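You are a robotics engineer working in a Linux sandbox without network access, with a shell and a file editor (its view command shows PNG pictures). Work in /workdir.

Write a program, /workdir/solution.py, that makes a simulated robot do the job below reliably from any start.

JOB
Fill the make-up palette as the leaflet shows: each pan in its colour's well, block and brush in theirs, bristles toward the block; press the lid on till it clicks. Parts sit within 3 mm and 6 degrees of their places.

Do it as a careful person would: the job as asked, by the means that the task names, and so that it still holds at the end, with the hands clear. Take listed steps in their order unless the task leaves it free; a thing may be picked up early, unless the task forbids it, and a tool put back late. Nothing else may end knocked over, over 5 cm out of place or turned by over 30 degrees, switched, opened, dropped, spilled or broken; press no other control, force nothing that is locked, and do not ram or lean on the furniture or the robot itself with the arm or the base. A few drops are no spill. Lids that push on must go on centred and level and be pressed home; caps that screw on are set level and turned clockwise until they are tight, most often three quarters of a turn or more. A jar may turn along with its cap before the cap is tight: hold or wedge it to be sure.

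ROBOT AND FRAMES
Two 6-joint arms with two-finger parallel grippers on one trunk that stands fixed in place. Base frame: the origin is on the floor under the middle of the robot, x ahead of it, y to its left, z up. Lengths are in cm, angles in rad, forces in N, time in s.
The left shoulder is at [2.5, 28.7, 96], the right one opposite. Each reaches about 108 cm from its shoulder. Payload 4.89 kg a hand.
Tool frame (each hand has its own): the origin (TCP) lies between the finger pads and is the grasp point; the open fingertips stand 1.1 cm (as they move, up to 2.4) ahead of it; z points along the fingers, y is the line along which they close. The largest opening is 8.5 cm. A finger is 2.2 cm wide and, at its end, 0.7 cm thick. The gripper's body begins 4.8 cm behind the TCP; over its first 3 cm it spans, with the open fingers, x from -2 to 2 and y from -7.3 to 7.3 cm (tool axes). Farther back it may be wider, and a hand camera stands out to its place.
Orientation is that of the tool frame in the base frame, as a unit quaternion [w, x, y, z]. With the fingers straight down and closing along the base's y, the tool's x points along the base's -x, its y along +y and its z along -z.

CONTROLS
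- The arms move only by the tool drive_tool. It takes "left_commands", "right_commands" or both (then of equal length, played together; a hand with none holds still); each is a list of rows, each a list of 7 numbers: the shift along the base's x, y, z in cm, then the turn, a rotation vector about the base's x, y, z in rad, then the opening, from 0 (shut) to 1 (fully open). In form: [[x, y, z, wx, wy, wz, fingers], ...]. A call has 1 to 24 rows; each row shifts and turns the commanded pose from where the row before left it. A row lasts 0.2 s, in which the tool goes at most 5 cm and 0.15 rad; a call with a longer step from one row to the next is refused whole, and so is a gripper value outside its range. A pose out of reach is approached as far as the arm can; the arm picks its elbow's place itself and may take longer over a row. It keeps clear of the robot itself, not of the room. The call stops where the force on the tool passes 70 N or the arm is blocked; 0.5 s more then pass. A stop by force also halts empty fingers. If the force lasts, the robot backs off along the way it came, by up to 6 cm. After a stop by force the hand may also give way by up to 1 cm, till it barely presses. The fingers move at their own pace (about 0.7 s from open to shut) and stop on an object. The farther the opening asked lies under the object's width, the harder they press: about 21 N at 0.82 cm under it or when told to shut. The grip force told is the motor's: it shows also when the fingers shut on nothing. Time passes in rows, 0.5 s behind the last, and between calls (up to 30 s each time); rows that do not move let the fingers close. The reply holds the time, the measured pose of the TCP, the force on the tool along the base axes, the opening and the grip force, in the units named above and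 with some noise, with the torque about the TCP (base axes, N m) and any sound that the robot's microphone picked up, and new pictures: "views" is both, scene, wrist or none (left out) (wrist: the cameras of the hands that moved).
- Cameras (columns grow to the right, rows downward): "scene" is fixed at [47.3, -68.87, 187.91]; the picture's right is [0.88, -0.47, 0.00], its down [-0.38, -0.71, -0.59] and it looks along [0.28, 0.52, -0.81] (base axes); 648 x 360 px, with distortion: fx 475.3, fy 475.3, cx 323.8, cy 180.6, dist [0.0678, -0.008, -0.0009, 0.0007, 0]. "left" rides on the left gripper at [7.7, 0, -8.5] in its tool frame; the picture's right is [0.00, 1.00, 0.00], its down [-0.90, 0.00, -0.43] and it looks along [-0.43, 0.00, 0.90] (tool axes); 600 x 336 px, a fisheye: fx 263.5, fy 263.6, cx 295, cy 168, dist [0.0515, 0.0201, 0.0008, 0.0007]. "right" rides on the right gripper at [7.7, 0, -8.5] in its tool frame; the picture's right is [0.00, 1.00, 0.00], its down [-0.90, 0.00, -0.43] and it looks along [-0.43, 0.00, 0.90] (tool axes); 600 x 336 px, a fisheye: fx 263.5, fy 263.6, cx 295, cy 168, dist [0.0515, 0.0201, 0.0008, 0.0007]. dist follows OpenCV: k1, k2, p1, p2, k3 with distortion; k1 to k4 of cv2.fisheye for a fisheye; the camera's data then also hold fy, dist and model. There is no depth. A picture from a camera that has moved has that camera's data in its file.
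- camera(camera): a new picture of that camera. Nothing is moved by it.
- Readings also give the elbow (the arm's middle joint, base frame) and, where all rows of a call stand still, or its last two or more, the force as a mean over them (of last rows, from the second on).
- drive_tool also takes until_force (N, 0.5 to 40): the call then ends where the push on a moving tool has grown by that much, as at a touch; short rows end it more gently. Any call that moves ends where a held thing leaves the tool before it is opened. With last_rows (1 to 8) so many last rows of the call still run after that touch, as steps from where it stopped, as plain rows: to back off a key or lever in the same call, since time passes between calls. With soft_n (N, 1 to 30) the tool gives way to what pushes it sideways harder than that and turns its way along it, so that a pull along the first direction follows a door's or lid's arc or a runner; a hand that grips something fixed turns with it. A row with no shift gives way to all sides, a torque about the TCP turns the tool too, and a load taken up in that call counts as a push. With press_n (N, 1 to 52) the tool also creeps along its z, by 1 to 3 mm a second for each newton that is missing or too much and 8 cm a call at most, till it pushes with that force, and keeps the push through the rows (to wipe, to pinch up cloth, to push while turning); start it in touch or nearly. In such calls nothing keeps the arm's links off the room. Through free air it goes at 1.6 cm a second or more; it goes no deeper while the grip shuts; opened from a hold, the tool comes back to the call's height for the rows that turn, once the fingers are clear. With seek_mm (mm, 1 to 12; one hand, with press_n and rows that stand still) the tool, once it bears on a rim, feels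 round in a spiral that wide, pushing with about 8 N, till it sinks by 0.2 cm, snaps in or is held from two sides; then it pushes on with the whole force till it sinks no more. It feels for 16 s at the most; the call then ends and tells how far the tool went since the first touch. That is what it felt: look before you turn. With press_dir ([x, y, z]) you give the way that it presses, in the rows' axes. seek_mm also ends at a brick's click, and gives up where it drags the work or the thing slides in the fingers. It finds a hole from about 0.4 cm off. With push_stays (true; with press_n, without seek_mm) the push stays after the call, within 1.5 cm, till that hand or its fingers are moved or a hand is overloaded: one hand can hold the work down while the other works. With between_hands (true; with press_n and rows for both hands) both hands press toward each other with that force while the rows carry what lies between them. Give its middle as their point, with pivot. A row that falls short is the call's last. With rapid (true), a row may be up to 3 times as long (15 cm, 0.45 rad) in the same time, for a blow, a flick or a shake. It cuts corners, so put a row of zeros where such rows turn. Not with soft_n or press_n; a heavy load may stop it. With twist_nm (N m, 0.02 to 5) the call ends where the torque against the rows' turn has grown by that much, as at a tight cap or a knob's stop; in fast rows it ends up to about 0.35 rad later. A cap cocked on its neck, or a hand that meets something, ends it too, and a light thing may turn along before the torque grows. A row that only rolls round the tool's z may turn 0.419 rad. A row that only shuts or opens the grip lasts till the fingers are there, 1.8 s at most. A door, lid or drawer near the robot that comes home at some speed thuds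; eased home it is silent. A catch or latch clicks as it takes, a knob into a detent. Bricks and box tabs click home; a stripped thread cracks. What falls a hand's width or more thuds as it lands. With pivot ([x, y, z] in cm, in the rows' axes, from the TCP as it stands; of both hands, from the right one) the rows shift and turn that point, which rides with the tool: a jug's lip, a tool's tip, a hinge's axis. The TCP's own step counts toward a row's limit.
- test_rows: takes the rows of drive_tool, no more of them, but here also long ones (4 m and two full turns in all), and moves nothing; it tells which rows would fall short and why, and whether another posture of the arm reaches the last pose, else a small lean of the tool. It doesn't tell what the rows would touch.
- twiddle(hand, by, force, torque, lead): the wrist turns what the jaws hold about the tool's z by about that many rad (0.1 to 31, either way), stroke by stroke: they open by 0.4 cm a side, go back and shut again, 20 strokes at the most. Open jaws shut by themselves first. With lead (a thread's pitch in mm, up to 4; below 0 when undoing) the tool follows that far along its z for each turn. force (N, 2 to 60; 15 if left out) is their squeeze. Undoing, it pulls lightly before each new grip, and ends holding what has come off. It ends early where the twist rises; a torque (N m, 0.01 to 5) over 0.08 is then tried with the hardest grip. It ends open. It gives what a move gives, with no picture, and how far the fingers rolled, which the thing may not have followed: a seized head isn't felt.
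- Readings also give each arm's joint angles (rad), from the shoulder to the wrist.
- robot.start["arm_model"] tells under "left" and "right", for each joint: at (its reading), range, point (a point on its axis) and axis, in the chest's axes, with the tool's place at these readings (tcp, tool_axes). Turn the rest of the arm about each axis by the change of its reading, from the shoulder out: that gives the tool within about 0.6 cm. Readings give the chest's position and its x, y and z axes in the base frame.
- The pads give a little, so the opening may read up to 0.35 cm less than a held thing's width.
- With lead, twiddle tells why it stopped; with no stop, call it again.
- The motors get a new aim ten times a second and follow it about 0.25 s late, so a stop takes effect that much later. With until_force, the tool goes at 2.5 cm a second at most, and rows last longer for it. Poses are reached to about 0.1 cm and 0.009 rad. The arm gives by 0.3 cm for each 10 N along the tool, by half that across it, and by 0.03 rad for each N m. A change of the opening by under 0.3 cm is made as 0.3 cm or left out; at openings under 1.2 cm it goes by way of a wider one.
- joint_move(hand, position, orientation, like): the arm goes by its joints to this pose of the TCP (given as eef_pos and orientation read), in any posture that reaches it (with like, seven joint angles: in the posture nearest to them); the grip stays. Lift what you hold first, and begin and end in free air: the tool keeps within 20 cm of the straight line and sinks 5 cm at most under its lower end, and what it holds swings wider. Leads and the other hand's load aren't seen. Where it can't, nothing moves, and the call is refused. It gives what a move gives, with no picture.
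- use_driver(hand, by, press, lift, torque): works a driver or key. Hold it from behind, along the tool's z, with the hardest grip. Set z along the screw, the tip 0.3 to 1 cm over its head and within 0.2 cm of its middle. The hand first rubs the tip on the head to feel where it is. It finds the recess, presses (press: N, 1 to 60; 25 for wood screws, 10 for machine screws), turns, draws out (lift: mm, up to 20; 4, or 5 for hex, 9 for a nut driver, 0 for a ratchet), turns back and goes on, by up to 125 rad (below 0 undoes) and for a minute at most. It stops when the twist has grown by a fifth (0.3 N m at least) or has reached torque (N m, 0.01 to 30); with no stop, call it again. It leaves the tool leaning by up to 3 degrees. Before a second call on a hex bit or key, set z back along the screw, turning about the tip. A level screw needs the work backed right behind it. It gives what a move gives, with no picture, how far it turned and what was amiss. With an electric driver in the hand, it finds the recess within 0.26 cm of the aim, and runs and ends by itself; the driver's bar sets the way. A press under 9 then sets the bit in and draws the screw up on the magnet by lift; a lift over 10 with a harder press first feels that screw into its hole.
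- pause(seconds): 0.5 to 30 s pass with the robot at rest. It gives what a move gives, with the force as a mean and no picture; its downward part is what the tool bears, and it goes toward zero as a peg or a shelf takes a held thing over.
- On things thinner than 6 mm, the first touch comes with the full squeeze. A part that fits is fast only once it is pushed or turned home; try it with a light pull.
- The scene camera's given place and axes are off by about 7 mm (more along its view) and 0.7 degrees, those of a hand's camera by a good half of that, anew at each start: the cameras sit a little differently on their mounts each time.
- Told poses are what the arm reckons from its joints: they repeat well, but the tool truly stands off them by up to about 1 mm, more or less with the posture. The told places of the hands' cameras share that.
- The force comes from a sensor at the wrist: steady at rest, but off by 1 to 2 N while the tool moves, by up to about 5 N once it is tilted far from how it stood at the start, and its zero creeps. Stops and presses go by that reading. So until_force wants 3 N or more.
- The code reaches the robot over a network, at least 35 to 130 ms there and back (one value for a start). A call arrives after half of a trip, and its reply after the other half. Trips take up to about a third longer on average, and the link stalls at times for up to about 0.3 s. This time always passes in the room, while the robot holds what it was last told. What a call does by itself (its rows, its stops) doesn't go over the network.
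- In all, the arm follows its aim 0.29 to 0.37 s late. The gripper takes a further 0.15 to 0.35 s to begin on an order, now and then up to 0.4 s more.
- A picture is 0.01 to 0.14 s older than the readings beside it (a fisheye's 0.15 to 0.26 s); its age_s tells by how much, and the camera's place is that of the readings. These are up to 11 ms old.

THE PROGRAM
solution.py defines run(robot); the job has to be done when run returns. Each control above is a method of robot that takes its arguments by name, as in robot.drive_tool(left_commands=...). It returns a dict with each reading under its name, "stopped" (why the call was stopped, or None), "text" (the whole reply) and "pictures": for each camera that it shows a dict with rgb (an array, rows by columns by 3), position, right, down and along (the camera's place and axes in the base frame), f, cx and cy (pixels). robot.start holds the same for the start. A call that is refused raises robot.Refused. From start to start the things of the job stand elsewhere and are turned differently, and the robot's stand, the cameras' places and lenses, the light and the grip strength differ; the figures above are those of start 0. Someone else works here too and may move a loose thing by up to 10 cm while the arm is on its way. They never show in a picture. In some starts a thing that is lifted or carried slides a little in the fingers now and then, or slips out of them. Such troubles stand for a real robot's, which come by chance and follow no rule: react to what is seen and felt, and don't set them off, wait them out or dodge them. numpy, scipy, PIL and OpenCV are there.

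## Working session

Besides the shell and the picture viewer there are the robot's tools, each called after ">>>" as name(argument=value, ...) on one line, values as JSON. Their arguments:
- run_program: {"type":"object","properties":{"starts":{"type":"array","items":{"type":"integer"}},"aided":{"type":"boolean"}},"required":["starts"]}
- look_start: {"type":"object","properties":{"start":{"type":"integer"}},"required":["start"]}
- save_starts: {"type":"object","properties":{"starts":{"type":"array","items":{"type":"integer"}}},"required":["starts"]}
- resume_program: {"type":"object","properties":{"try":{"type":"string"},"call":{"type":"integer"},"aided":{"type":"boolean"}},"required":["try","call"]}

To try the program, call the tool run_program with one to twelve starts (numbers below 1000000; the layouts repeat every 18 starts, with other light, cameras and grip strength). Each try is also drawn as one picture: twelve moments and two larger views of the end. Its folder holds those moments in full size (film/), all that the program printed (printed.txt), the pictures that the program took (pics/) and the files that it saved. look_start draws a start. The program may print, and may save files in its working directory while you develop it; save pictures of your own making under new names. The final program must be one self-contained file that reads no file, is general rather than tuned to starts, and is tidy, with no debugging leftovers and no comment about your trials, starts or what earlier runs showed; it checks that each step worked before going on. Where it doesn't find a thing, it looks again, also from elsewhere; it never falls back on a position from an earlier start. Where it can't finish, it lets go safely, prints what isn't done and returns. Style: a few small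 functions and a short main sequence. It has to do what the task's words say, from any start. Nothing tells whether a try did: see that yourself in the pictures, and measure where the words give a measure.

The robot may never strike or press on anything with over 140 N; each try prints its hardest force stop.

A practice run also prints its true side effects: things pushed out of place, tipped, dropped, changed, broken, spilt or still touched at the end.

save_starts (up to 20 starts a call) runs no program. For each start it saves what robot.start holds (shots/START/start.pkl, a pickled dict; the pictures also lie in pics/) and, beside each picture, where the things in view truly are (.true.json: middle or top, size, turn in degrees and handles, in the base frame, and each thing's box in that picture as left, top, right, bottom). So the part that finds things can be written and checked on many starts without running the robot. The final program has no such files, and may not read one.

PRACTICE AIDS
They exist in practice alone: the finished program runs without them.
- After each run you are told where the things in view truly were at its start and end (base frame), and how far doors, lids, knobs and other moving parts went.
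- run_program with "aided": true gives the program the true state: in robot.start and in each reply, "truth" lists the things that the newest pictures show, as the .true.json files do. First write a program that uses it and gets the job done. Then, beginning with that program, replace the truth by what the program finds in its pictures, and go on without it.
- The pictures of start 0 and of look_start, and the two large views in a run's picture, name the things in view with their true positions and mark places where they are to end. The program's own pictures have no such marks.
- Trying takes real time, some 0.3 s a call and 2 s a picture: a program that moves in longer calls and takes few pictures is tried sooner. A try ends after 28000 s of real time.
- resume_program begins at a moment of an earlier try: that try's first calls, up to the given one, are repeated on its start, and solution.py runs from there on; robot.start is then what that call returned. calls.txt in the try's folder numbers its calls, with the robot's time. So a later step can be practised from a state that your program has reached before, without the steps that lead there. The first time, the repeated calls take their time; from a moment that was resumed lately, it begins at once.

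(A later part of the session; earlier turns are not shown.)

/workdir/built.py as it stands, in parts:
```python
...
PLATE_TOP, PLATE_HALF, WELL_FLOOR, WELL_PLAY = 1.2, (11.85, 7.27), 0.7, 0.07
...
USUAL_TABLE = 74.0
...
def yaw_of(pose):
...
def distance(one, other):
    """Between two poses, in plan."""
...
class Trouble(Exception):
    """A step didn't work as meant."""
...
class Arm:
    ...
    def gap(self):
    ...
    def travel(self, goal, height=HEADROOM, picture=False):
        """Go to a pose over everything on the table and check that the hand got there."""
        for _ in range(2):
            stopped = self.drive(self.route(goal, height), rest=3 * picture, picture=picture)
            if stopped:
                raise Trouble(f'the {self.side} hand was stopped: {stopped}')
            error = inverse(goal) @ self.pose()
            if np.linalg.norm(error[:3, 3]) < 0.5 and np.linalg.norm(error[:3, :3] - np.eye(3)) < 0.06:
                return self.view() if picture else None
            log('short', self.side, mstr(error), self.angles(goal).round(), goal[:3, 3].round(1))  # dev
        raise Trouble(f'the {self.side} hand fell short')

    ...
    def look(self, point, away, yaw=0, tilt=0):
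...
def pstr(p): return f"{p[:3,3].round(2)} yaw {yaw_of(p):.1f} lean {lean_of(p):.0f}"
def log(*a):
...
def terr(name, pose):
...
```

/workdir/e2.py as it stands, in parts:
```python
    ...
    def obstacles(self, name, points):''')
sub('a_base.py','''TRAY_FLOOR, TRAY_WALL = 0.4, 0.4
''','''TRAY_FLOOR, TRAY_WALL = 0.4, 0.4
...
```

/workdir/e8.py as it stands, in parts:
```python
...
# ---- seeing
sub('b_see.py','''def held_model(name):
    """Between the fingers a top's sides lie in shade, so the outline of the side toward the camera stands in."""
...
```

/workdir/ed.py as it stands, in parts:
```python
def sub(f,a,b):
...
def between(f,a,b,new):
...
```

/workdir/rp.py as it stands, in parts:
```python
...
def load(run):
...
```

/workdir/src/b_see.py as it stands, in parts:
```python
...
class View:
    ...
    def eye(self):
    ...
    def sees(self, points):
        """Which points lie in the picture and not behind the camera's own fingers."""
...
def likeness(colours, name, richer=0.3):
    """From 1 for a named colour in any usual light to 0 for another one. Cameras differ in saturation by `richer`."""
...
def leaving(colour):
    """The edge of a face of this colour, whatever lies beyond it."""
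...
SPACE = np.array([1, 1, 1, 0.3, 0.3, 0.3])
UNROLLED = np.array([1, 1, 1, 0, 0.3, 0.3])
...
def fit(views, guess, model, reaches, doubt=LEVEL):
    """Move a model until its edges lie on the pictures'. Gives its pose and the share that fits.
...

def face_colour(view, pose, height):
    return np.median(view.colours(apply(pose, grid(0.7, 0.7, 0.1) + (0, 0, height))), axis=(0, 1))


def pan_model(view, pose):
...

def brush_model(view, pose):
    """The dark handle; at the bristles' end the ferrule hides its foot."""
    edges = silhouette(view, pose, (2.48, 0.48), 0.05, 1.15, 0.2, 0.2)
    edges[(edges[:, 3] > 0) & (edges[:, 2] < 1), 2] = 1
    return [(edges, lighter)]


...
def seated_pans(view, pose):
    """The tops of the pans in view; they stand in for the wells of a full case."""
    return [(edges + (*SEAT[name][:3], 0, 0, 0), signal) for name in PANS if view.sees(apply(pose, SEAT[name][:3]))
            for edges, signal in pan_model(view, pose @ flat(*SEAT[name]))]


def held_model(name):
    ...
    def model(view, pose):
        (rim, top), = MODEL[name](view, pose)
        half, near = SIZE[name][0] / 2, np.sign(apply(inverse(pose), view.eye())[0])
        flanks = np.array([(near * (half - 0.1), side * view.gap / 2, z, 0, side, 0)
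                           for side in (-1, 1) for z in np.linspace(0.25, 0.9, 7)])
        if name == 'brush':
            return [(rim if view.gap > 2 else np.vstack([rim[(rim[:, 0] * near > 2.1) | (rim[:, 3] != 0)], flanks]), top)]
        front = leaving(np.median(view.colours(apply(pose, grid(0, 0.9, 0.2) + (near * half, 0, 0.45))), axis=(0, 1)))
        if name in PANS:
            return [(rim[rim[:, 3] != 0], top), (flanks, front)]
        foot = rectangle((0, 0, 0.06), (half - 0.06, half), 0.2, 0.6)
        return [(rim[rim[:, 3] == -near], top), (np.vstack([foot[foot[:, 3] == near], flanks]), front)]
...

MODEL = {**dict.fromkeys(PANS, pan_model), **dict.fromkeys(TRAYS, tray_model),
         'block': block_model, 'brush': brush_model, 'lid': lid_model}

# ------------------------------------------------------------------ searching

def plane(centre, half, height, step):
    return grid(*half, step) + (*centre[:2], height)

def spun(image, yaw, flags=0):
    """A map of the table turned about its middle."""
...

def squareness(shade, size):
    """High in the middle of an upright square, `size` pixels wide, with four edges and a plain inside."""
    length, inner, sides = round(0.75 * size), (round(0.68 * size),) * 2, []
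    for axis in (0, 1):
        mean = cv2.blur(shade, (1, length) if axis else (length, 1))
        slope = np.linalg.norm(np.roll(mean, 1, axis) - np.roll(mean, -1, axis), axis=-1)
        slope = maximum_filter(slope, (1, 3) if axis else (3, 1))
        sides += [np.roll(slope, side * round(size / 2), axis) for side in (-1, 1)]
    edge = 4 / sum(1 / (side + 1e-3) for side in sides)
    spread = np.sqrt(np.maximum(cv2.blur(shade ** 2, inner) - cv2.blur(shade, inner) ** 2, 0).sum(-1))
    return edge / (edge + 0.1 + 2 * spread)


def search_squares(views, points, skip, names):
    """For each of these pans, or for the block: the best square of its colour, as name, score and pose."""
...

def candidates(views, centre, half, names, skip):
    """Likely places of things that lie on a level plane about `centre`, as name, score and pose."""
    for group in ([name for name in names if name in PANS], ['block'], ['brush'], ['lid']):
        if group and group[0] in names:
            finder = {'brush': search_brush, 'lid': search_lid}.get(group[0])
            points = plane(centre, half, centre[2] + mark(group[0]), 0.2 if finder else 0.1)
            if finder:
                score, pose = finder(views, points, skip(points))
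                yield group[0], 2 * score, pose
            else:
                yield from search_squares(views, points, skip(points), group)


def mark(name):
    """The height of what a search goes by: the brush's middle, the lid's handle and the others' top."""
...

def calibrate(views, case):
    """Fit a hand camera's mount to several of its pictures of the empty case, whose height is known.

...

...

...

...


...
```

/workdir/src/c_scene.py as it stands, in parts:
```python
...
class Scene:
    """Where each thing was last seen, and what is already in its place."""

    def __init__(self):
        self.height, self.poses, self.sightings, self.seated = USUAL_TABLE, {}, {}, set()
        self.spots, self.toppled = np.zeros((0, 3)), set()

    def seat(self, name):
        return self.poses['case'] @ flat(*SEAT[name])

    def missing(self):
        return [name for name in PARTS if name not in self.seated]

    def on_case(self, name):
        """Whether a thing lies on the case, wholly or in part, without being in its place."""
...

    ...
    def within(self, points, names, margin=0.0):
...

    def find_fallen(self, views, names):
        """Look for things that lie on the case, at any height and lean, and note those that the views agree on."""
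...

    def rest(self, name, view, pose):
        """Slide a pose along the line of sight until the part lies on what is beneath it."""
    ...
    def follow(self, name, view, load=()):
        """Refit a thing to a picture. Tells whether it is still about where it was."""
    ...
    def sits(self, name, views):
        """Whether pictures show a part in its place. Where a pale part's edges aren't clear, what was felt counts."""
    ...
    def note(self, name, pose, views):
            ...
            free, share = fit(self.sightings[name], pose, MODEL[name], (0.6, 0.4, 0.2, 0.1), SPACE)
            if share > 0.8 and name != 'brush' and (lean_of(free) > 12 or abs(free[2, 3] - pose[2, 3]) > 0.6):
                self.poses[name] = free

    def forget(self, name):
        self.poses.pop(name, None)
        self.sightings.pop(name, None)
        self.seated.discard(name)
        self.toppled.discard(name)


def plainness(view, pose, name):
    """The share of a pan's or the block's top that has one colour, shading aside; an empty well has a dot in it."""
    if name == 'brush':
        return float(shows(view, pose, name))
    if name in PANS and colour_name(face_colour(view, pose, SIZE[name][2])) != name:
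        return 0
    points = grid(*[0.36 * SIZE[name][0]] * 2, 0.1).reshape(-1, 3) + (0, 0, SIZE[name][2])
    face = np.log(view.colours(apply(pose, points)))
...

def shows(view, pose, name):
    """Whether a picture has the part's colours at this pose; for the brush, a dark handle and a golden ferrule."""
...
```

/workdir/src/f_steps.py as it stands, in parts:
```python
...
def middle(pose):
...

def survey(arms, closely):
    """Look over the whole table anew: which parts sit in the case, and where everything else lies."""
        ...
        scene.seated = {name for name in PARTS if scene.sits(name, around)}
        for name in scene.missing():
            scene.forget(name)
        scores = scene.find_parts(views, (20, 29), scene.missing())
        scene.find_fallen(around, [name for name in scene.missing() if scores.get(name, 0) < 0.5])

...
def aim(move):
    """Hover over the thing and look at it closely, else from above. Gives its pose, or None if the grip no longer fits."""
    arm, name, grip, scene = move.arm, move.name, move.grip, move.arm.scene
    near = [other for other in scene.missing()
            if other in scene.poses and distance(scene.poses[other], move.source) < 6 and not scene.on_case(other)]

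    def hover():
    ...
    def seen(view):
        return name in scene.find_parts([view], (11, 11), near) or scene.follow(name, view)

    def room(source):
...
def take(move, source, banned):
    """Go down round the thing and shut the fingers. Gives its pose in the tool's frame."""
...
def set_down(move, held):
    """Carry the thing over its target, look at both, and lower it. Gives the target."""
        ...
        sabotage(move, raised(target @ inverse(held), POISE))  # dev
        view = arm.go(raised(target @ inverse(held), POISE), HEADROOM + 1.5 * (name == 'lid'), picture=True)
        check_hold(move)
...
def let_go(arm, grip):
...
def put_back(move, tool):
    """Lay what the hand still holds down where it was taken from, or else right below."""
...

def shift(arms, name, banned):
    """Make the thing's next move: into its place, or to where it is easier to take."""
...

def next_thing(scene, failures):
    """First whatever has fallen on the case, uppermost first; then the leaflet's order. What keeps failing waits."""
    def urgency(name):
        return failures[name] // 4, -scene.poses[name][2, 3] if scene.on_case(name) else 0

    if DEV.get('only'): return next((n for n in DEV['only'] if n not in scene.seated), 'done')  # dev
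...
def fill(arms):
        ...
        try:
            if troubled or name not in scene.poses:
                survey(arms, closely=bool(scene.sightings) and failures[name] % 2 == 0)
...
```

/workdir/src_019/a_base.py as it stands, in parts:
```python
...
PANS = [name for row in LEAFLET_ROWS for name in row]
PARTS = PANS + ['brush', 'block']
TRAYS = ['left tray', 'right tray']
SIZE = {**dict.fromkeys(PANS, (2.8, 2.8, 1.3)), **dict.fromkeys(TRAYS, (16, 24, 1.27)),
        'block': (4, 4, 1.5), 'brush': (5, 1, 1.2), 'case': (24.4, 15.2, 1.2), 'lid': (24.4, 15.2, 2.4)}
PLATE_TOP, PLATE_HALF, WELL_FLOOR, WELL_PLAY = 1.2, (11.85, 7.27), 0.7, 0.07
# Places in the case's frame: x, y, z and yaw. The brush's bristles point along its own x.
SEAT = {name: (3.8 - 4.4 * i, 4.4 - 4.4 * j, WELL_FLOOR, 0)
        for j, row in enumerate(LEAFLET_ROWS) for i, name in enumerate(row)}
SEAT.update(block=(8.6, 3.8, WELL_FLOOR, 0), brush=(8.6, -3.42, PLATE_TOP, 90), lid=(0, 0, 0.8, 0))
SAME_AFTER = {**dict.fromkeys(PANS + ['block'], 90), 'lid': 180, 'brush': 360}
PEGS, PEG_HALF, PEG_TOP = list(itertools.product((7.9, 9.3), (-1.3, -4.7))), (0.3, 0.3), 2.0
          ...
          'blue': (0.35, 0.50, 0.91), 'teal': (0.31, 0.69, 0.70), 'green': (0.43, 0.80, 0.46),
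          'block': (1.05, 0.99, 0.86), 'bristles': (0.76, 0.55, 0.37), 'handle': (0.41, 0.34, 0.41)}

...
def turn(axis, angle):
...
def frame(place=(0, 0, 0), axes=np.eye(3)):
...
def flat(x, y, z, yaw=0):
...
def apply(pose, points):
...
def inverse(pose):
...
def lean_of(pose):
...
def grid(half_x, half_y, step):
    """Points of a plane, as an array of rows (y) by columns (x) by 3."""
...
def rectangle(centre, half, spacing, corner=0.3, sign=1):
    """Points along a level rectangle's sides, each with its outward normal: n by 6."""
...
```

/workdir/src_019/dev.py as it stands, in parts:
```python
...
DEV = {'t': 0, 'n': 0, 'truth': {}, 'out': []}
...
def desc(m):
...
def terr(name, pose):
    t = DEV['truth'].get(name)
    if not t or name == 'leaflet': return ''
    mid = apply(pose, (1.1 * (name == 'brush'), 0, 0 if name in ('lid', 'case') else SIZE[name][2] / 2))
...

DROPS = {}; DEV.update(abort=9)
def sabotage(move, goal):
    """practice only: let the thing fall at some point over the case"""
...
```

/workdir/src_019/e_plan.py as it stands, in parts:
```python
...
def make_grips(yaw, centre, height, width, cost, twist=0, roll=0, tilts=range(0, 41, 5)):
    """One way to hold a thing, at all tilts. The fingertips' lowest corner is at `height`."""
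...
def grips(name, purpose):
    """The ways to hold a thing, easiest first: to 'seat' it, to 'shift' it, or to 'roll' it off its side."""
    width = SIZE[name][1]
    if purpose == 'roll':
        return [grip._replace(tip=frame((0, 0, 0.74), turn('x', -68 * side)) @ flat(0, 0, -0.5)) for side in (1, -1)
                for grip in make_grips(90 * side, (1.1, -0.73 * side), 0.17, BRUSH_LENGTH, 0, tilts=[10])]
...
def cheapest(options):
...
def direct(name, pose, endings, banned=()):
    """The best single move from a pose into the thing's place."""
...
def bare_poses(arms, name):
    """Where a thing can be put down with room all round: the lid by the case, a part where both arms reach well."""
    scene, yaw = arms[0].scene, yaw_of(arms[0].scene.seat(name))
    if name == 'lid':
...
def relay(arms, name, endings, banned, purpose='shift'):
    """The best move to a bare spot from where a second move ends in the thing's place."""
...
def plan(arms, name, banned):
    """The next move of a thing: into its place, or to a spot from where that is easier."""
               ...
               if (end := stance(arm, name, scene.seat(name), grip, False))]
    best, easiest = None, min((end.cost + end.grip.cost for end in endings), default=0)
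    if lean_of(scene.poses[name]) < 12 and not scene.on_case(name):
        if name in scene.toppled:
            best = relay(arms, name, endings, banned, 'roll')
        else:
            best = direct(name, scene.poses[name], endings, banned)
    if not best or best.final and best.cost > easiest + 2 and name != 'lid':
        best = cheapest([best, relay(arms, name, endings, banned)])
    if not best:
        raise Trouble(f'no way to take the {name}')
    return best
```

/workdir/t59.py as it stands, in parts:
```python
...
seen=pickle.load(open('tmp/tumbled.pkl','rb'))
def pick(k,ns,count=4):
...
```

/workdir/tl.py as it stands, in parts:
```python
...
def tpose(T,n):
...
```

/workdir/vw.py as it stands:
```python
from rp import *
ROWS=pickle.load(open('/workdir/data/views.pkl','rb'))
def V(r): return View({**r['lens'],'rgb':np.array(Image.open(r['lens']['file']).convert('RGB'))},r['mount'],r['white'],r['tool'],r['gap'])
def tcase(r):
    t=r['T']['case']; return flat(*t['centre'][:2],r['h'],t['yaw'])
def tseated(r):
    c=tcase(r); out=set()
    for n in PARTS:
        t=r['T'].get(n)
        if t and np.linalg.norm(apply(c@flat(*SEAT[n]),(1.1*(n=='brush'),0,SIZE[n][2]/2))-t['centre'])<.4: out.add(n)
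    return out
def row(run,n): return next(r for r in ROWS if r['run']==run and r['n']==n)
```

```bash
cd /workdir; cp -r src src_020; python3 - <<'E'
from ed import *
sub('a_base.py','''TRAYS = ['left tray', 'right tray']
SIZE = {**dict.fromkeys(PANS, (2.8, 2.8, 1.3)), **dict.fromkeys(TRAYS, (16, 24, 1.27)),
        'block': (4, 4, 1.5), 'brush': (5, 1, 1.2), 'case': (24.4, 15.2, 1.2), 'lid': (24.4, 15.2, 2.4)}
''','''TRAYS = ['left tray', 'right tray']
TUMBLED = UPTURNED, STANDING = ['upturned pan', 'standing pan']
SIZE = {**dict.fromkeys(PANS + [UPTURNED], (2.8, 2.8, 1.3)), **dict.fromkeys(TRAYS, (16, 24, 1.27)),
        STANDING: (1.3, 2.8, 2.8), 'block': (4, 4, 1.5), 'brush': (5, 1, 1.2),
        'case': (24.4, 15.2, 1.2), 'lid': (24.4, 15.2, 2.4)}
''')
sub('a_base.py',"dict.fromkeys(PANS + ['block'], 90), 'lid': 180, 'brush': 360}","dict.fromkeys(PANS + ['block', UPTURNED], 90), 'lid': 180, 'brush': 360, STANDING: 360}")
sub('a_base.py',"'handle': (0.41, 0.34, 0.41)}","'handle': (0.41, 0.34, 0.41),\n          **dict.fromkeys(TUMBLED, (0.9, 0.9, 0.9))}")
between('b_see.py','def face_colour','def brush_model','''def face_colour(view, pose, name):
    length, width, height = SIZE[name]
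    return np.median(view.colours(apply(pose, grid(length / 4, width / 4, 0.1) + (0, 0, height))), axis=(0, 1))


def top_model(name):
    """The flat top of a pan, however it lies, or of the block with its rounded edges."""
    inset, drop, spacing, corner = (0.1, 0.08, 0.25, 0.5) if name == 'block' else (0.085 - 0.035 * (name in TUMBLED), 0, 0.2, 0.3)
    edges = rectangle((0, 0, SIZE[name][2] - drop), np.array(SIZE[name]) / 2 - inset, spacing, corner)
    return lambda view, pose: [(edges, leaving(face_colour(view, pose, name)))]


''')
sub('b_see.py',"for edges, signal in pan_model(view, pose @ flat(*SEAT[name]))]","for edges, signal in MODEL[name](view, pose @ flat(*SEAT[name]))]")
between('b_see.py',"MODEL = {","\n\n\n# ------------------------------------------------------------------ searching","""MODEL = {**{name: top_model(name) for name in PANS + TUMBLED + ['block']}, **dict.fromkeys(TRAYS, tray_model),
         'brush': brush_model, 'lid': lid_model}""")
between('b_see.py','def squareness','def candidates','''def oblongness(shade, size):
    """High in the middle of an upright rectangle, of so many rows and columns, with four edges and a plain inside."""
    inner, sides = tuple(round(0.68 * count) for count in size[::-1]), []
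    for axis in (0, 1):
        length = round(0.75 * size[1 - axis])
        mean = cv2.blur(shade, (1, length) if axis else (length, 1))
        slope = np.linalg.norm(np.roll(mean, 1, axis) - np.roll(mean, -1, axis), axis=-1)
        slope = maximum_filter(slope, (1, 3) if axis else (3, 1))
        sides += [np.roll(slope, side * round(size[axis] / 2), axis) for side in (-1, 1)]
    edge = 4 / sum(1 / (side + 1e-3) for side in sides)
    spread = np.sqrt(np.maximum(cv2.blur(shade ** 2, inner) - cv2.blur(shade, inner) ** 2, 0).sum(-1))
    return edge / (edge + 0.1 + 2 * spread)


def search_tops(views, points, skip, names):
    """For each of these things of one size: the best rectangle of its colour, as name, score and pose."""
    length, width, height = SIZE[names[0]]
    size = [round(0.96 * side / (points[0, 1, 0] - points[0, 0, 0])) for side in (width, length)]
    yaws, scores, face, count = np.arange(-45, 45 if length == width else 135, 6), 0, 1e-3, 1e-3
    for view in views:
        colours = view.colours(points)
        whole = cv2.blur(np.float32(view.sees(points)), (size[0],) * 2, borderType=cv2.BORDER_CONSTANT) > 0.97
        shade = np.log(colours + 0.06)
        scores += whole * np.array([spun(oblongness(spun(shade, yaw), size), yaw, cv2.WARP_INVERSE_MAP) for yaw in yaws])
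        face, count = face + whole[..., None] * cv2.blur(colours, (size[1] // 2,) * 2), count + whole
    best = scores.max(0) / np.maximum(count, 0.75 * len(views)) * ~skip
    for name in names:
        score = best * np.sqrt(likeness(face / count[..., None], name))
        row, column = np.unravel_index(score.argmax(), score.shape)
        yaw = yaws[scores[:, row, column].argmax()]
        yield name, score[row, column], flat(*points[row, column] - (0, 0, height), yaw)


''')
sub('b_see.py',"""    for group in ([name for name in names if name in PANS], ['block'], ['brush'], ['lid']):
        if group and group[0] in names:
            finder = {'brush': search_brush, 'lid': search_lid}.get(group[0])
            points = plane(centre, half, centre[2] + mark(group[0]), 0.2 if finder else 0.1)
            if finder:
                score, pose = finder(views, points, skip(points))
                yield group[0], 2 * score, pose
            else:
                yield from search_squares(views, points, skip(points), group)
""","""    for size in dict.fromkeys(SIZE[name] for name in names):
        group = [name for name in names if SIZE[name] == size]
        finder = {'brush': search_brush, 'lid': search_lid}.get(group[0])
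        points = plane(centre, half, centre[2] + mark(group[0]), 0.2 if finder else 0.1)
        if finder:
            score, pose = finder(views, points, skip(points))
            yield group[0], 2 * score, pose
        else:
            yield from search_tops(views, points, skip(points), group)
""")
s=open('src/c_scene.py').read().replace("face_colour(view, pose, SIZE[name][2])","face_colour(view, pose, name)").replace("grid(*[0.36 * SIZE[name][0]] * 2, 0.1)","grid(*0.36 * np.array(SIZE[name][:2]), 0.1)"); open('src/c_scene.py','w').write(s)
E
grep -n "face_colour\|pan_model\|block_model" src/[a-f]_*.py
cat > t60.py <<'E'
from vw import *
from t59 import pick,seen
import time
from multiprocessing import Pool
def one(item):
    k,ns=item; views=pick(k,ns); r=row(k[0],ns[0]); c=np.array(k[2]); h=r['h']; name=k[1]; out=[f'{k} dist {[round(np.linalg.norm(v.eye()-c)) for v in views]}']
    s=Scene(); s.height=h; s.poses['case']=tcase(r); s.seated=tseated(r)-{name}; t=time.time()
    def skip(points):
        return s.within(points,s.seated,-.8)&(points[0,0,2]<h+2.7)
    S=[x for rise in np.arange(0,2.9,.4) for x in candidates(views,np.r_[c[:2]+(2,-2),h+rise],(11,11),[name],skip)]
    res=[]
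    for _,sc,p in sorted(S,key=lambda x:-x[1])[:5]:
        for lean in [None]+list(range(0,360,90 if name!='block' else 45)):
            top=flat(0,0,SIZE[name][2]); g=p if lean is None else p@top@frame(axes=turn('z',lean)@turn('y',28)@turn('z',-lean))@inverse(top)
            q,sh=fit(views,g,MODEL[name],(.6,.4,.2,.1),SPACE); mid=apply(q,(0,0,SIZE[name][2]/2))
            res.append((sh,f'   score {sc:.2f} start err {(apply(p,(0,0,SIZE[name][2]/2))-c).round(1)} {lean} share {sh:.2f} err {(mid-c).round(1)} lean {lean_of(q):.0f} shows {[int(shows(v,q,name)) for v in views]}',lean))
    out+=[x[1] for x in sorted(res,key=lambda x:-x[0])[:3]]+['  flat'+max([x for x in res if x[2] is None])[1]]
    return '\n'.join(out)+f' t={time.time()-t:.0f}'
if __name__=='__main__':
    items=[(k,ns) for k,ns in seen.items() if (k[1]=='block' or k[3]<90) and k[0]!='017_start40']
    items.append((('020_start84','white',(91.5,23.2,75.7),13),list(range(196,205))))
    for o in Pool(2).map(one,items): print(o)
E
export OMP_NUM_THREADS=1; time python3 t60.py
```

```text
src/b_see.py:180:def face_colour(view, pose, name):
src/b_see.py:189:    return lambda view, pose: [(edges, leaving(face_colour(view, pose, name)))]
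src/c_scene.py:210:    if name in PANS and colour_name(face_colour(view, pose, name)) != name:
src/c_scene.py:220:    red, green, blue = face_colour(view, pose, name)
src/c_scene.py:230:    return plainness(view, pose, name) > 0.62 and likeness(face_colour(view, pose, name), name) > 0.08
('016_start19', 'block', (93.5, 13.6, 76.0), 151) dist [17, 22, 29, 31]
   score 0.28 start err [-0.6  0.5  0.8] 90 share 0.89 err [-0.1 -0.3  0.1] lean 24 shows [1, 1, 1, 1]
   score 0.28 start err [-0.6  0.5  0.8] 0 share 0.88 err [-0.1 -0.3  0.1] lean 24 shows [1, 1, 1, 1]
   score 0.31 start err [-1.  -8.5 -1.2] None share 0.71 err [-1.1 -8.2 -1. ] lean 10 shows [1, 1, 1, 1]
  flat   score 0.31 start err [-1.  -8.5 -1.2] None share 0.71 err [-1.1 -8.2 -1. ] lean 10 shows [1, 1, 1, 1] t=13
('016_start22', 'brown', (77.4, -11.6, 75.6), 31) dist [28, 45]
   score 0.54 start err [ 0.  -0.4 -0.5] 270 share 0.92 err [ 0.2 -0.2 -0.2] lean 30 shows [1, 1]
   score 0.50 start err [-0.2  0.1 -0.1] 180 share 0.92 err [ 0.2 -0.2 -0.2] lean 33 shows [1, 1]
   score 0.38 start err [-0.4  0.   0.3] 180 share 0.92 err [ 0.2 -0.2 -0.2] lean 33 shows [1, 1]
  flat   score 0.54 start err [ 0.  -0.4 -0.5] None share 0.89 err [ 0.2 -0.2 -0.2] lean 30 shows [1, 1] t=4
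('016_start22', 'green', (78.9, 26.5, 75.2), 31) dist [18, 19, 21, 22]
   score 0.43 start err [-0.1  0.  -0.1] None share 1.00 err [0.1 0.  0. ] lean 31 shows [1, 1, 1, 1]
   score 0.43 start err [-0.1  0.  -0.1] 0 share 1.00 err [0.1 0.  0. ] lean 31 shows [1, 1, 1, 1]
   score 0.43 start err [-0.1  0.  -0.1] 90 share 1.00 err [0.1 0.  0. ] lean 31 shows [1, 1, 1, 1]
  flat   score 0.43 start err [-0.1  0.  -0.1] None share 1.00 err [0.1 0.  0. ] lean 31 shows [1, 1, 1, 1] t=8
('016_start22', 'block', (92.8, 35.1, 76.0), 39) dist [21, 29, 47]
   score 0.43 start err [-0.4 -7.7 -0.8] 225 share 0.78 err [-0.1 -7.4 -1.1] lean 12 shows [1, 1, 1]
   score 0.36 start err [-0.1 -8.  -1.2] 225 share 0.76 err [-0.1 -7.4 -1.1] lean 12 shows [1, 1, 1]
   score 0.37 start err [-0.7 -7.6 -0.4] 225 share 0.73 err [-0.2 -7.7 -1. ] lean 7 shows [1, 1, 1]
  flat   score 0.43 start err [-0.4 -7.7 -0.8] None share 0.72 err [-0.1 -7.7 -1. ] lean 7 shows [1, 1, 1] t=10
('016_start27', 'block', (95.6, 22.2, 75.6), 158) dist [14, 21, 21, 23]
   score 0.34 start err [0.  0.1 0. ] 225 share 0.85 err [0.1 0.  0. ] lean 19 shows [1, 1, 1, 1]
   score 0.34 start err [0.  0.1 0. ] 270 share 0.85 err [0.1 0.  0. ] lean 19 shows [1, 1, 1, 1]
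   score 0.32 start err [-0.7 -0.3  0.8] 270 share 0.77 err [0.  0.  0.1] lean 21 shows [1, 1, 1, 1]
  flat   score 0.34 start err [0.  0.1 0. ] None share 0.52 err [ 0.2  0.1 -0.5] lean 7 shows [1, 1, 1, 1] t=15
('016_start29', 'green', (85.6, 26.6, 76.6), 29) dist [18, 19, 20, 34]
   score 0.33 start err [-0.2  0.   0.1] 0 share 1.00 err [-0.  -0.1 -0. ] lean 30 shows [1, 1, 1, 1]
   score 0.29 start err [ 0.   0.  -0.3] 0 share 1.00 err [-0.  -0.1 -0. ] lean 30 shows [1, 1, 1, 1]
   score 0.51 start err [-1.9  7.6 -1.9] None share 0.82 err [-1.9  7.6 -2.1] lean 5 shows [0, 0, 0, 0]
  flat   score 0.51 start err [-1.9  7.6 -1.9] None share 0.82 err [-1.9  7.6 -2.1] lean 5 shows [0, 0, 0, 0] t=8
('016_start29', 'green', (85.7, 26.5, 76.7), 61) dist [18, 19, 20, 25]
   score 0.43 start err [-2.   7.6 -2. ] None share 0.87 err [-2.   7.8 -1.9] lean 5 shows [0, 0, 0, 0]
   score 0.43 start err [-2.   7.6 -2. ] 180 share 0.87 err [-2.   7.8 -1.9] lean 5 shows [0, 0, 0, 0]
   score 0.27 start err [-2.1  7.6 -1.6] None share 0.87 err [-2.   7.8 -1.9] lean 5 shows [0, 0, 0, 0]
  flat   score 0.43 start err [-2.   7.6 -2. ] None share 0.87 err [-2.   7.8 -1.9] lean 5 shows [0, 0, 0, 0] t=9
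('016_start29', 'block', (95.8, 23.6, 76.1), 37) dist [25, 25, 25, 27]
   score 0.35 start err [-3.3  6.8 -0.5] 180 share 0.65 err [-3.   7.  -0.5] lean 8 shows [1, 1, 1, 1]
   score 0.37 start err [-2.7  6.9 -0.9] 135 share 0.65 err [-2.6  6.9 -1. ] lean 9 shows [1, 1, 1, 1]
   score 0.35 start err [-3.3  6.8 -0.5] None share 0.64 err [-2.9  7.1 -0.5] lean 9 shows [1, 1, 1, 1]
  flat   score 0.35 start err [-3.3  6.8 -0.5] None share 0.64 err [-2.9  7.1 -0.5] lean 9 shows [1, 1, 1, 1] t=13
('016_start35', 'block', (96.7, 23.2, 75.7), 147) dist [16, 20, 29, 30]
   score 0.31 start err [-0.2  0.4  0.4] 90 share 0.82 err [-0.1 -0.1  0.2] lean 35 shows [1, 1, 1, 1]
   score 0.31 start err [-0.2  0.4  0.4] 45 share 0.80 err [ 0.1 -0.2  0.1] lean 30 shows [1, 1, 1, 1]
   score 0.31 start err [-0.2  0.4  0.4] 135 share 0.80 err [ 0.1 -0.2  0.1] lean 30 shows [1, 1, 1, 1]
  flat   score 0.33 start err [ 1.2 -8.5 -0.8] None share 0.72 err [ 1.2 -8.3 -0.6] lean 9 shows [1, 1, 1, 1] t=12
('019_start76', 'brown', (77.4, -11.6, 75.6), 31) dist [28, 45]
   score 0.28 start err [-0.7 -0.1  0.7] 180 share 0.88 err [ 0.1 -0.3 -0. ] lean 34 shows [1, 1]
   score 0.39 start err [-0.3  0.  -0.1] 270 share 0.85 err [ 0.1 -0.2  0. ] lean 33 shows [1, 1]
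   score 0.51 start err [ 0.  -0.4 -0.5] None share 0.84 err [ 0.3 -0.5 -0.4] lean 29 shows [1, 1]
  flat   score 0.51 start err [ 0.  -0.4 -0.5] None share 0.84 err [ 0.3 -0.5 -0.4] lean 29 shows [1, 1] t=4
real	0m59.138s
user	1m37.005s
sys	0m0.691s
```

```bash
cd /workdir; cat > t61.py <<'E'
from vw import *
from collections import defaultdict
by=defaultdict(list)
for r in ROWS:
    if r['gap']>8 and r['side']=='left' and 'white' in r['fresh']: by[r['run'],tuple(r['T']['white']['centre'])].append(r)
R=[]
for k,rs in by.items():
    p=tpose(rs[0]['T'],'white'); b=[]
    for r in rs[:9]:
        v=V(r)
        if v.sees(apply(p,grid(1.4,1.4,1.4)+(0,0,1.3))).all() and np.linalg.norm(v.eye()-p[:3,3])<32: b.append(face_colour(v,p,'white').mean())
    if len(b)>2: R.append(max(b)/min(b))
    if len(b)>2 and R[-1]>1.25: print(k,np.round(b,2))
print(len(R),np.percentile(R,[50,90,97,100]).round(2))
seen=pickle.load(open('tmp/tumbled.pkl','rb'))
for k,ns in seen.items():
    if k[1] in PANS and k[3]==180:
        out=[]
        for n in ns[:24]:
            r=row(k[0],n); v=V(r); p=flat(*k[2][:2],k[2][2]-.65,r['T'][k[1]]['yaw'])
            if v.sees(apply(p,grid(1.4,1.4,1.4)+(0,0,1.3))).all():
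                d=v.eye()-k[2]; out.append((round(np.degrees(np.arccos(d[2]/np.linalg.norm(d)))),round(np.degrees(np.arctan2(d[1],d[0]))),round(float(face_colour(v,p,'white').mean()),2)))
        print(k[:2],sorted(set(out)))
E
python3 t61.py
```

```text
('016_start19', (91.8, 10.5, 75.4)) [1.19 1.13 1.42 1.18 1.16]
('016_start30', (91.1, 22.9, 75.4)) [1.06 1.1  1.35]
('016_start32', (97.0, 20.5, 75.4)) [1.04 1.01 1.3 ]
('016_start34', (92.6, 28.4, 75.4)) [1.25 1.02 1.3  1.13 1.19]
('017_start39', (91.4, 21.0, 75.4)) [1.07 1.08 1.34]
('017_start41', (97.5, 24.6, 75.4)) [1.12 1.   1.32 1.27]
('019_start53', (96.4, 20.2, 75.4)) [1.13 1.1  1.38]
45 [1.15 1.26 1.28 1.32]
('016_start19', 'teal') [(13, 104, 1.03), (37, -169, 1.09), (40, 164, 1.17), (50, -101, 0.52), (50, -101, 0.55), (54, 123, 0.86), (61, -176, 0.83), (65, -111, 0.51)]
('016_start31', 'green') [(11, 155, 1.33), (11, 156, 1.28), (28, -117, 1.38), (28, -116, 1.47), (40, 94, 0.84), (48, -160, 0.87), (52, 129, 0.81), (60, -117, 0.61)]
('016_start33', 'red') [(27, 136, 1.33), (30, 123, 1.33), (32, -151, 1.2), (32, -151, 1.24), (44, -124, 0.78), (44, -124, 0.83), (63, 128, 0.72)]
```

```bash
cd /workdir; python3 - <<'E'
from ed import *
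# searching: two peaks
sub('b_see.py','''    """For each of these things of one size: the best rectangle of its colour, as name, score and pose."""''','''    """For each of these things of one size: the two best rectangles of its colour, as name, score and pose."""''')
sub('b_see.py','''        row, column = np.unravel_index(score.argmax(), score.shape)
        yaw = yaws[scores[:, row, column].argmax()]
        yield name, score[row, column], flat(*points[row, column] - (0, 0, height), yaw)
''','''        for _ in range(2):
            peak = np.unravel_index(score.argmax(), score.shape)
            yield name, score[peak], flat(*points[peak] - (0, 0, height), yaws[scores[:, peak[0], peak[1]].argmax()])
            score[np.abs(points - points[peak]).max(-1) < 2.2] = 0
''')
sub('b_see.py','''def calibrate(views, case):''','''def leanings(name, pose):
    """A pose and, for a thing with a flat top, the same leaning to each side."""
    top, sides = flat(0, 0, SIZE[name][2]), range(0, 360, 90) if name not in ('brush', 'lid') else ()
    return [pose] + [pose @ top @ frame(axes=turn('ZYZ', (side, 28, -side))) @ inverse(top) for side in sides]


def calibrate(views, case):''')
sub('c_scene.py','''    """Where each thing was last seen, and what is already in its place."""

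    def __init__(self):
        self.height, self.poses, self.sightings, self.seated = USUAL_TABLE, {}, {}, set()
        self.spots, self.toppled = np.zeros((0, 3)), set()
''','''    """Where each thing was last seen, and what is already in its place."""

    def __init__(self):
        self.height, self.poses, self.sightings, self.seated = USUAL_TABLE, {}, {}, set()
        self.spots = np.zeros((0, 3))  # bare places on the table
        self.traces = {}  # where a hand last left each thing
        self.toppled = {}  # for things that aren't upright: the shape they now have
        self.askew = set()  # things that were found lying across others

    def shape(self, name):
        return self.toppled.get(name, name)
''')
between('c_scene.py','    def find_fallen','    def rest(','''    def find_fallen(self, views, name):
        """Search about a thing's trace at all heights and leans, and note the pose that the views agree on best."""
        def skip(points):
            return self.within(points, ['leaflet']) | self.within(points, self.seated, -0.8) & (points[0, 0, 2] < self.height + 2.7)

        fits, reaches = [], (1.2, 0.8) * (name == 'lid') + (0.6, 0.4, 0.2, 0.1)
        for shape in [name] + TUMBLED * (name in PANS):
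            sightings = [sighting for rise in np.arange(0, 2.9, 0.4)
                         for sighting in candidates(views, (*self.traces[name][:2], self.height + rise), (11, 11), [shape], skip)]
            for _, score, guess in sorted(sightings, key=lambda sighting: -sighting[1])[:8]:
                for start in leanings(shape, guess) * int(score > 0.2):
                    pose, share = fit(views, start, MODEL[shape], reaches, UNROLLED if name == 'brush' else SPACE)
                    if share > (0.5 if name == 'brush' else 0.68) and self.believable(shape, pose, views):
                        fits.append((share + 0.3 * (shape == UPTURNED and name == 'white'), shape, pose))
        for share, shape, pose in sorted(fits, key=lambda f: -f[0])[:1] + [f for k in {f[1] for f in fits} for f in [max((g for g in fits if g[1] == k), key=lambda g: g[0])] if len({f[1] for f in fits}) > 1]: log(' fallen', name, shape, f'{share:.2f}', pstr(pose), terr(name, pose @ flat(0, 0, SIZE[shape][2] / 2 - SIZE[name][2] / 2)))  # dev
        if fits:
            _, shape, pose = max(fits, key=lambda result: result[0])
            for other in [name] + [part for part in self.missing() if distance(self.poses.get(part, np.eye(4)), pose) < 0.7]:
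                self.forget(other)
            self.poses[shape] = pose
            if shape != name:
                self.toppled[name] = shape
            if lean_of(pose) > 12 or self.on_case(shape):
                self.askew.add(shape)

    def believable(self, shape, pose, views):
        """Whether a thing can lie like this, and the views have its colours there."""
        top = apply(pose, (0, 0, SIZE[shape][2]))
        lowest = self.height + SIZE[shape][2] + WELL_FLOOR * self.within(top, ['case'], -0.8) - 0.35
        if top[2] < lowest or lean_of(pose) > 48 or shape == 'lid':
            return top[2] > lowest and lean_of(pose) < 48
        showing = [view for view in views if view.sees(top) and shows(view, pose, shape)]
        return len(showing) >= 2 and (shape not in TUMBLED or shiny(showing, pose, shape))

''')
sub('c_scene.py',"if share > 0.8 and name != 'brush' and (lean_of(free) > 12 or abs(free[2, 3] - pose[2, 3]) > 0.6):\n                self.poses[name] = free",
"""otherwise = lean_of(free) > 12 or abs(free[2, 3] - pose[2, 3]) > 1
            if share > 0.8 and name != 'brush' and otherwise and free[2, 3] > self.height - 0.3:
                self.poses[name] = free""")
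between('c_scene.py','    def forget','def plainness','''    def forget(self, name):
        for key in (name, self.toppled.pop(name, name)):
            self.poses.pop(key, None)
            self.sightings.pop(key, None)
            self.seated.discard(key)
            self.askew.discard(key)


''')
sub('c_scene.py','def shows(view','''def shiny(views, pose, name):
    """Whether a top is bare metal, which is bright from above and dull from aside."""
    shades = [face_colour(view, pose, name).mean() for view in views]
    return max(shades) > 1.38 * min(shades)


def shows(view''')
E
grep -n "toppled\|find_fallen" src/[a-f]_*.py | cut -c1-150
```

```text
src/c_scene.py:10:        self.toppled = {}  # for things that aren't upright: the shape they now have
src/c_scene.py:14:        return self.toppled.get(name, name)
src/c_scene.py:126:    def find_fallen(self, views, name):
src/c_scene.py:147:                self.toppled[name] = shape
src/c_scene.py:223:        for key in (name, self.toppled.pop(name, name)):
src/e_plan.py:126:        if name in scene.toppled:
src/f_steps.py:125:        scene.find_fallen(views[:4], ['lid'])
src/f_steps.py:131:        scene.find_fallen(around, [name for name in scene.missing() if scores.get(name, 0) < 0.5])
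src/f_steps.py:290:    if name == 'brush' and not scene.on_case(name) and scene.poses[name][0, 3] < 75 and DEV.pop('topple', 0): scene.toppled.add(nam
src/f_steps.py:300:        scene.toppled.add(name)
```

```bash
cd /workdir; python3 - <<'E'
from ed import *
sub('c_scene.py',"""distance(self.poses.get(part, np.eye(4)), pose) < 0.7]:
                self.forget(other)
            self.poses[shape] = pose
""","""distance(self.poses.get(part, np.eye(4)), pose) < 1]:
                self.forget(other)
            self.poses[shape] = pose @ flat(0, 0, 0, 180 * (shape == STANDING and pose[0, 0] > 0))
""")
sub('b_see.py',"        if name in PANS:\n            return [(rim[rim[:, 3] != 0], top)","        if name != 'block':\n            return [(rim[rim[:, 3] != 0], top)")
sub('e_plan.py','''    """The ways to hold a thing, easiest first: to 'seat' it, to 'shift' it, or to 'roll' it off its side."""
    width = SIZE[name][1]
    if purpose == 'roll':
''','''    """The ways to hold a thing, easiest first: to 'seat' it, to 'shift' it, or to 'roll' it by a quarter turn."""
    length, width, top = SIZE[name]
    if name in TUMBLED:
        angle, heights = (86, (0.3, 0.7)) if name == UPTURNED else (70, (1.5, 1.9))
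        tip = frame((top / 2, 0, 0), turn('y', -angle)) @ flat(length / 2, 0, 0)
        return [grip._replace(tip=tip) for height in heights
                for grip in make_grips(180, (0.5, 0), height, width, height, tilts=(angle - 58, angle - 50))]
    if purpose == 'roll':
''')
sub('e_plan.py',"scene, yaw = arms[0].scene, yaw_of(arms[0].scene.seat(name))","scene, yaw = arms[0].scene, yaw_of(arms[0].scene.poses['case'])")
between('e_plan.py',"    best, easiest = None, min(","    if not best:\n        raise",'''    best, easiest = None, min((end.cost + end.grip.cost for end in endings), default=0)
    if scene.shape(name) in TUMBLED:
        best = relay(arms, scene.shape(name), [], banned, 'roll')
    else:
        if lean_of(scene.poses[name]) < 12 and not scene.on_case(name):
            best = relay(arms, name, endings, banned, 'roll') if name in scene.toppled else direct(name, scene.poses[name], endings, banned)
        if not best or best.final and best.cost > easiest + 2 and name != 'lid':
            best = cheapest([best, relay(arms, name, endings, banned)])
''')
sub('f_steps.py','''def survey(arms, closely):''','''def look_closely(arms, name):
    """Search for a thing from five sides, about where a hand last left it."""
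    scene, views = arms[0].scene, []
    if name in scene.traces:
        point = np.r_[scene.traces[name][:2], scene.height + 2]
        arm = min(arms, key=lambda arm: np.linalg.norm(arm.shoulder - point))
        for yaw, tilt in ((-75, 0), (-35, 28), (0, -15), (35, 28), (75, 0)):
            with suppress(Trouble):
                views.append(arm.look(point, 21, yaw, tilt))
    if len(views) > 1:
        scene.find_fallen(views, name)


def survey(arms, closely):''')
sub('f_steps.py',"scene.find_fallen(views[:4], ['lid'])","look_closely(arms, 'lid')")
sub('f_steps.py',"        scene.find_fallen(around, [name for name in scene.missing() if scores.get(name, 0) < 0.5])\n","""        for name in scene.missing():
            if scores.get(name, 0) < 0.5 or name == 'white':
                look_closely(arms, name)
""")
sub('f_steps.py',"""    near = [other for other in scene.missing()
            if other in scene.poses and distance(scene.poses[other], move.source) < 6 and not scene.on_case(other)]
""","""    near = [other for other in scene.missing() if other in scene.poses.keys() - scene.askew
            and distance(scene.poses[other], move.source) < 6 and not scene.on_case(other)]
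""")
sub('f_steps.py',"or scene.follow(name, view)\n","or scene.follow(name, view) or name in scene.askew\n")
sub('f_steps.py',"HEADROOM + 1.5 * (name == 'lid'), picture=True)","HEADROOM + 1.5 * (name in ('lid', STANDING)), picture=True)")
between('f_steps.py','def shift(arms','def next_thing','''def carry(move, name, source, held):
    """Bring the held thing to its target and let go there; if that fails, put it back."""
    arm, scene, taken_at = move.arm, move.arm.scene, move.arm.pose()
    scene.forget(name)
    if name == 'brush' and 1.12 < arm.gap() < 1.3:
        scene.toppled[name] = name
        move = move._replace(target=source, final=False) if move.final else move
    try:
        pose = set_down(move, held) @ inverse(move.grip.tip)
        view = let_go(arm, move.grip)
    except Trouble:
        put_back(move, taken_at)
        scene.poses[name] = source
        raise
    finally:
        scene.traces[name] = middle(arm.pose())
    if move.name == UPTURNED:
        scene.toppled[name] = STANDING
        if DEV.pop('forget', 0): raise Trouble('test')  # dev
    if move.name != STANDING:
        scene.poses[scene.shape(name)] = pose
    if move.final:
        scene.seated.add(name)
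        if name != 'lid' and not (scene.follow('case', view) and scene.sits(name, [view])):
            raise Trouble(f'the {name} does not sit in its place')


def shift(arms, name, banned):
    """Make the thing's next move: into its place, or to where it is easier to take."""
    scene = arms[0].scene
    if scene.shape(name) not in scene.poses:
        raise Trouble(f'the {name} is not to be seen')
    pretend(scene, name)  # dev
    move = plan(arms, name, banned)
    log('MOVE', name, move.name * (move.name != name), desc(move))  # dev
    scene.traces.setdefault(name, middle(move.source))
    source = aim(move)
    if source is not None:
        carry(move, name, source, take(move, source, banned))


''')
sub('f_steps.py',"""        return failures[name] // 4, -scene.poses[name][2, 3] if scene.on_case(name) else 0
""","""        shape = scene.shape(name)
        return failures[name] // 4, -scene.poses[shape][2, 3] if scene.on_case(shape) else 0
""")
sub('f_steps.py',"if troubled or name not in scene.poses:","if troubled or scene.shape(name) not in scene.poses:")
sub('dev.py',"def sabotage(","""def pretend(scene, name):
    if name in DEV.get('flip', {}):
        DEV['forget'] = DEV['flip'].pop(name); scene.toppled[name] = UPTURNED; scene.poses[UPTURNED] = scene.poses.pop(name)
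def sabotage(""")
sub('dev.py',"DROPS = {}; DEV.update(abort=9)","DROPS = {}; DEV.update(abort=6, only=['black', 'white', 'beige'], flip=dict(black=0, white=1, beige=1))")
sub('dev.py',"    if not t or name == 'leaflet': return ''","    if not t or name == 'leaflet' or name in TUMBLED: return ''")
E
cat t14.py; python3 mk.py; export OMP_NUM_THREADS=1; time python3 t14.py | tail -30
```

```text
from t9 import *
for s in map(int,sys.argv[1:] or range(18)):
    V=data(s); T=truth(V); c=C[s]; sc=Scene(); sc.poses['case']=c['case']; DEV['truth']=T
    S=[mkc(V[k],c) for k in ('sL0','sL1','sR0','sR1')]
    DEV['quiet']=len(sys.argv)!=2; t=time.time()
    sc.find_fixtures(S); sc.find_lid(S); sc.find_parts(S,(20,29),PARTS)
    print(s,f'{time.time()-t:.0f}s',{k:round(float(v),2) for k,v in DEV['score'].items() if v<.5},[(n,terr(n,sc.poses[n]) if n in sc.poses else None) for n in PARTS+['lid'] if n not in sc.poses or distance(sc.poses[n],tpose(T,n))>.75 or abs(sc.poses[n][2,3]-tpose(T,n)[2,3])>.2 or lean_of(sc.poses[n])>1],flush=True)
1629 lines
0 24s {} []
1 24s {} []
2 24s {'yellow': 0.49} []
3 23s {} []
4 24s {} [('brown', 'E[ 0.15  0.01 -0.06] 2 tilt31')]
5 27s {} [('brown', 'E[0.9  0.63 0.05] 2'), ('white', 'E[0.52 0.8  0.05] 2'), ('pink', 'E[0.4  0.75 0.05] 2'), ('orange', 'E[0.63 0.59 0.05] 1'), ('purple', 'E[0.44 0.61 0.05] 3'), ('green', 'E[0.49 0.96 0.05] 1')]
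6 23s {} []
7 23s {} []
8 23s {} []
9 24s {} []
10 21s {} []
11 21s {'pink': 0.48} []
12 19s {} [('pink', 'E[ 0.1  -0.37  0.01] 0')]
13 23s {} []
14 21s {'block': 0.25} [('block', 'E[-17.01 -39.53  -0.35] -7')]
15 22s {} []
16 22s {} []
17 20s {} []
real	6m50.956s
user	6m45.189s
sys	0m6.729s
```

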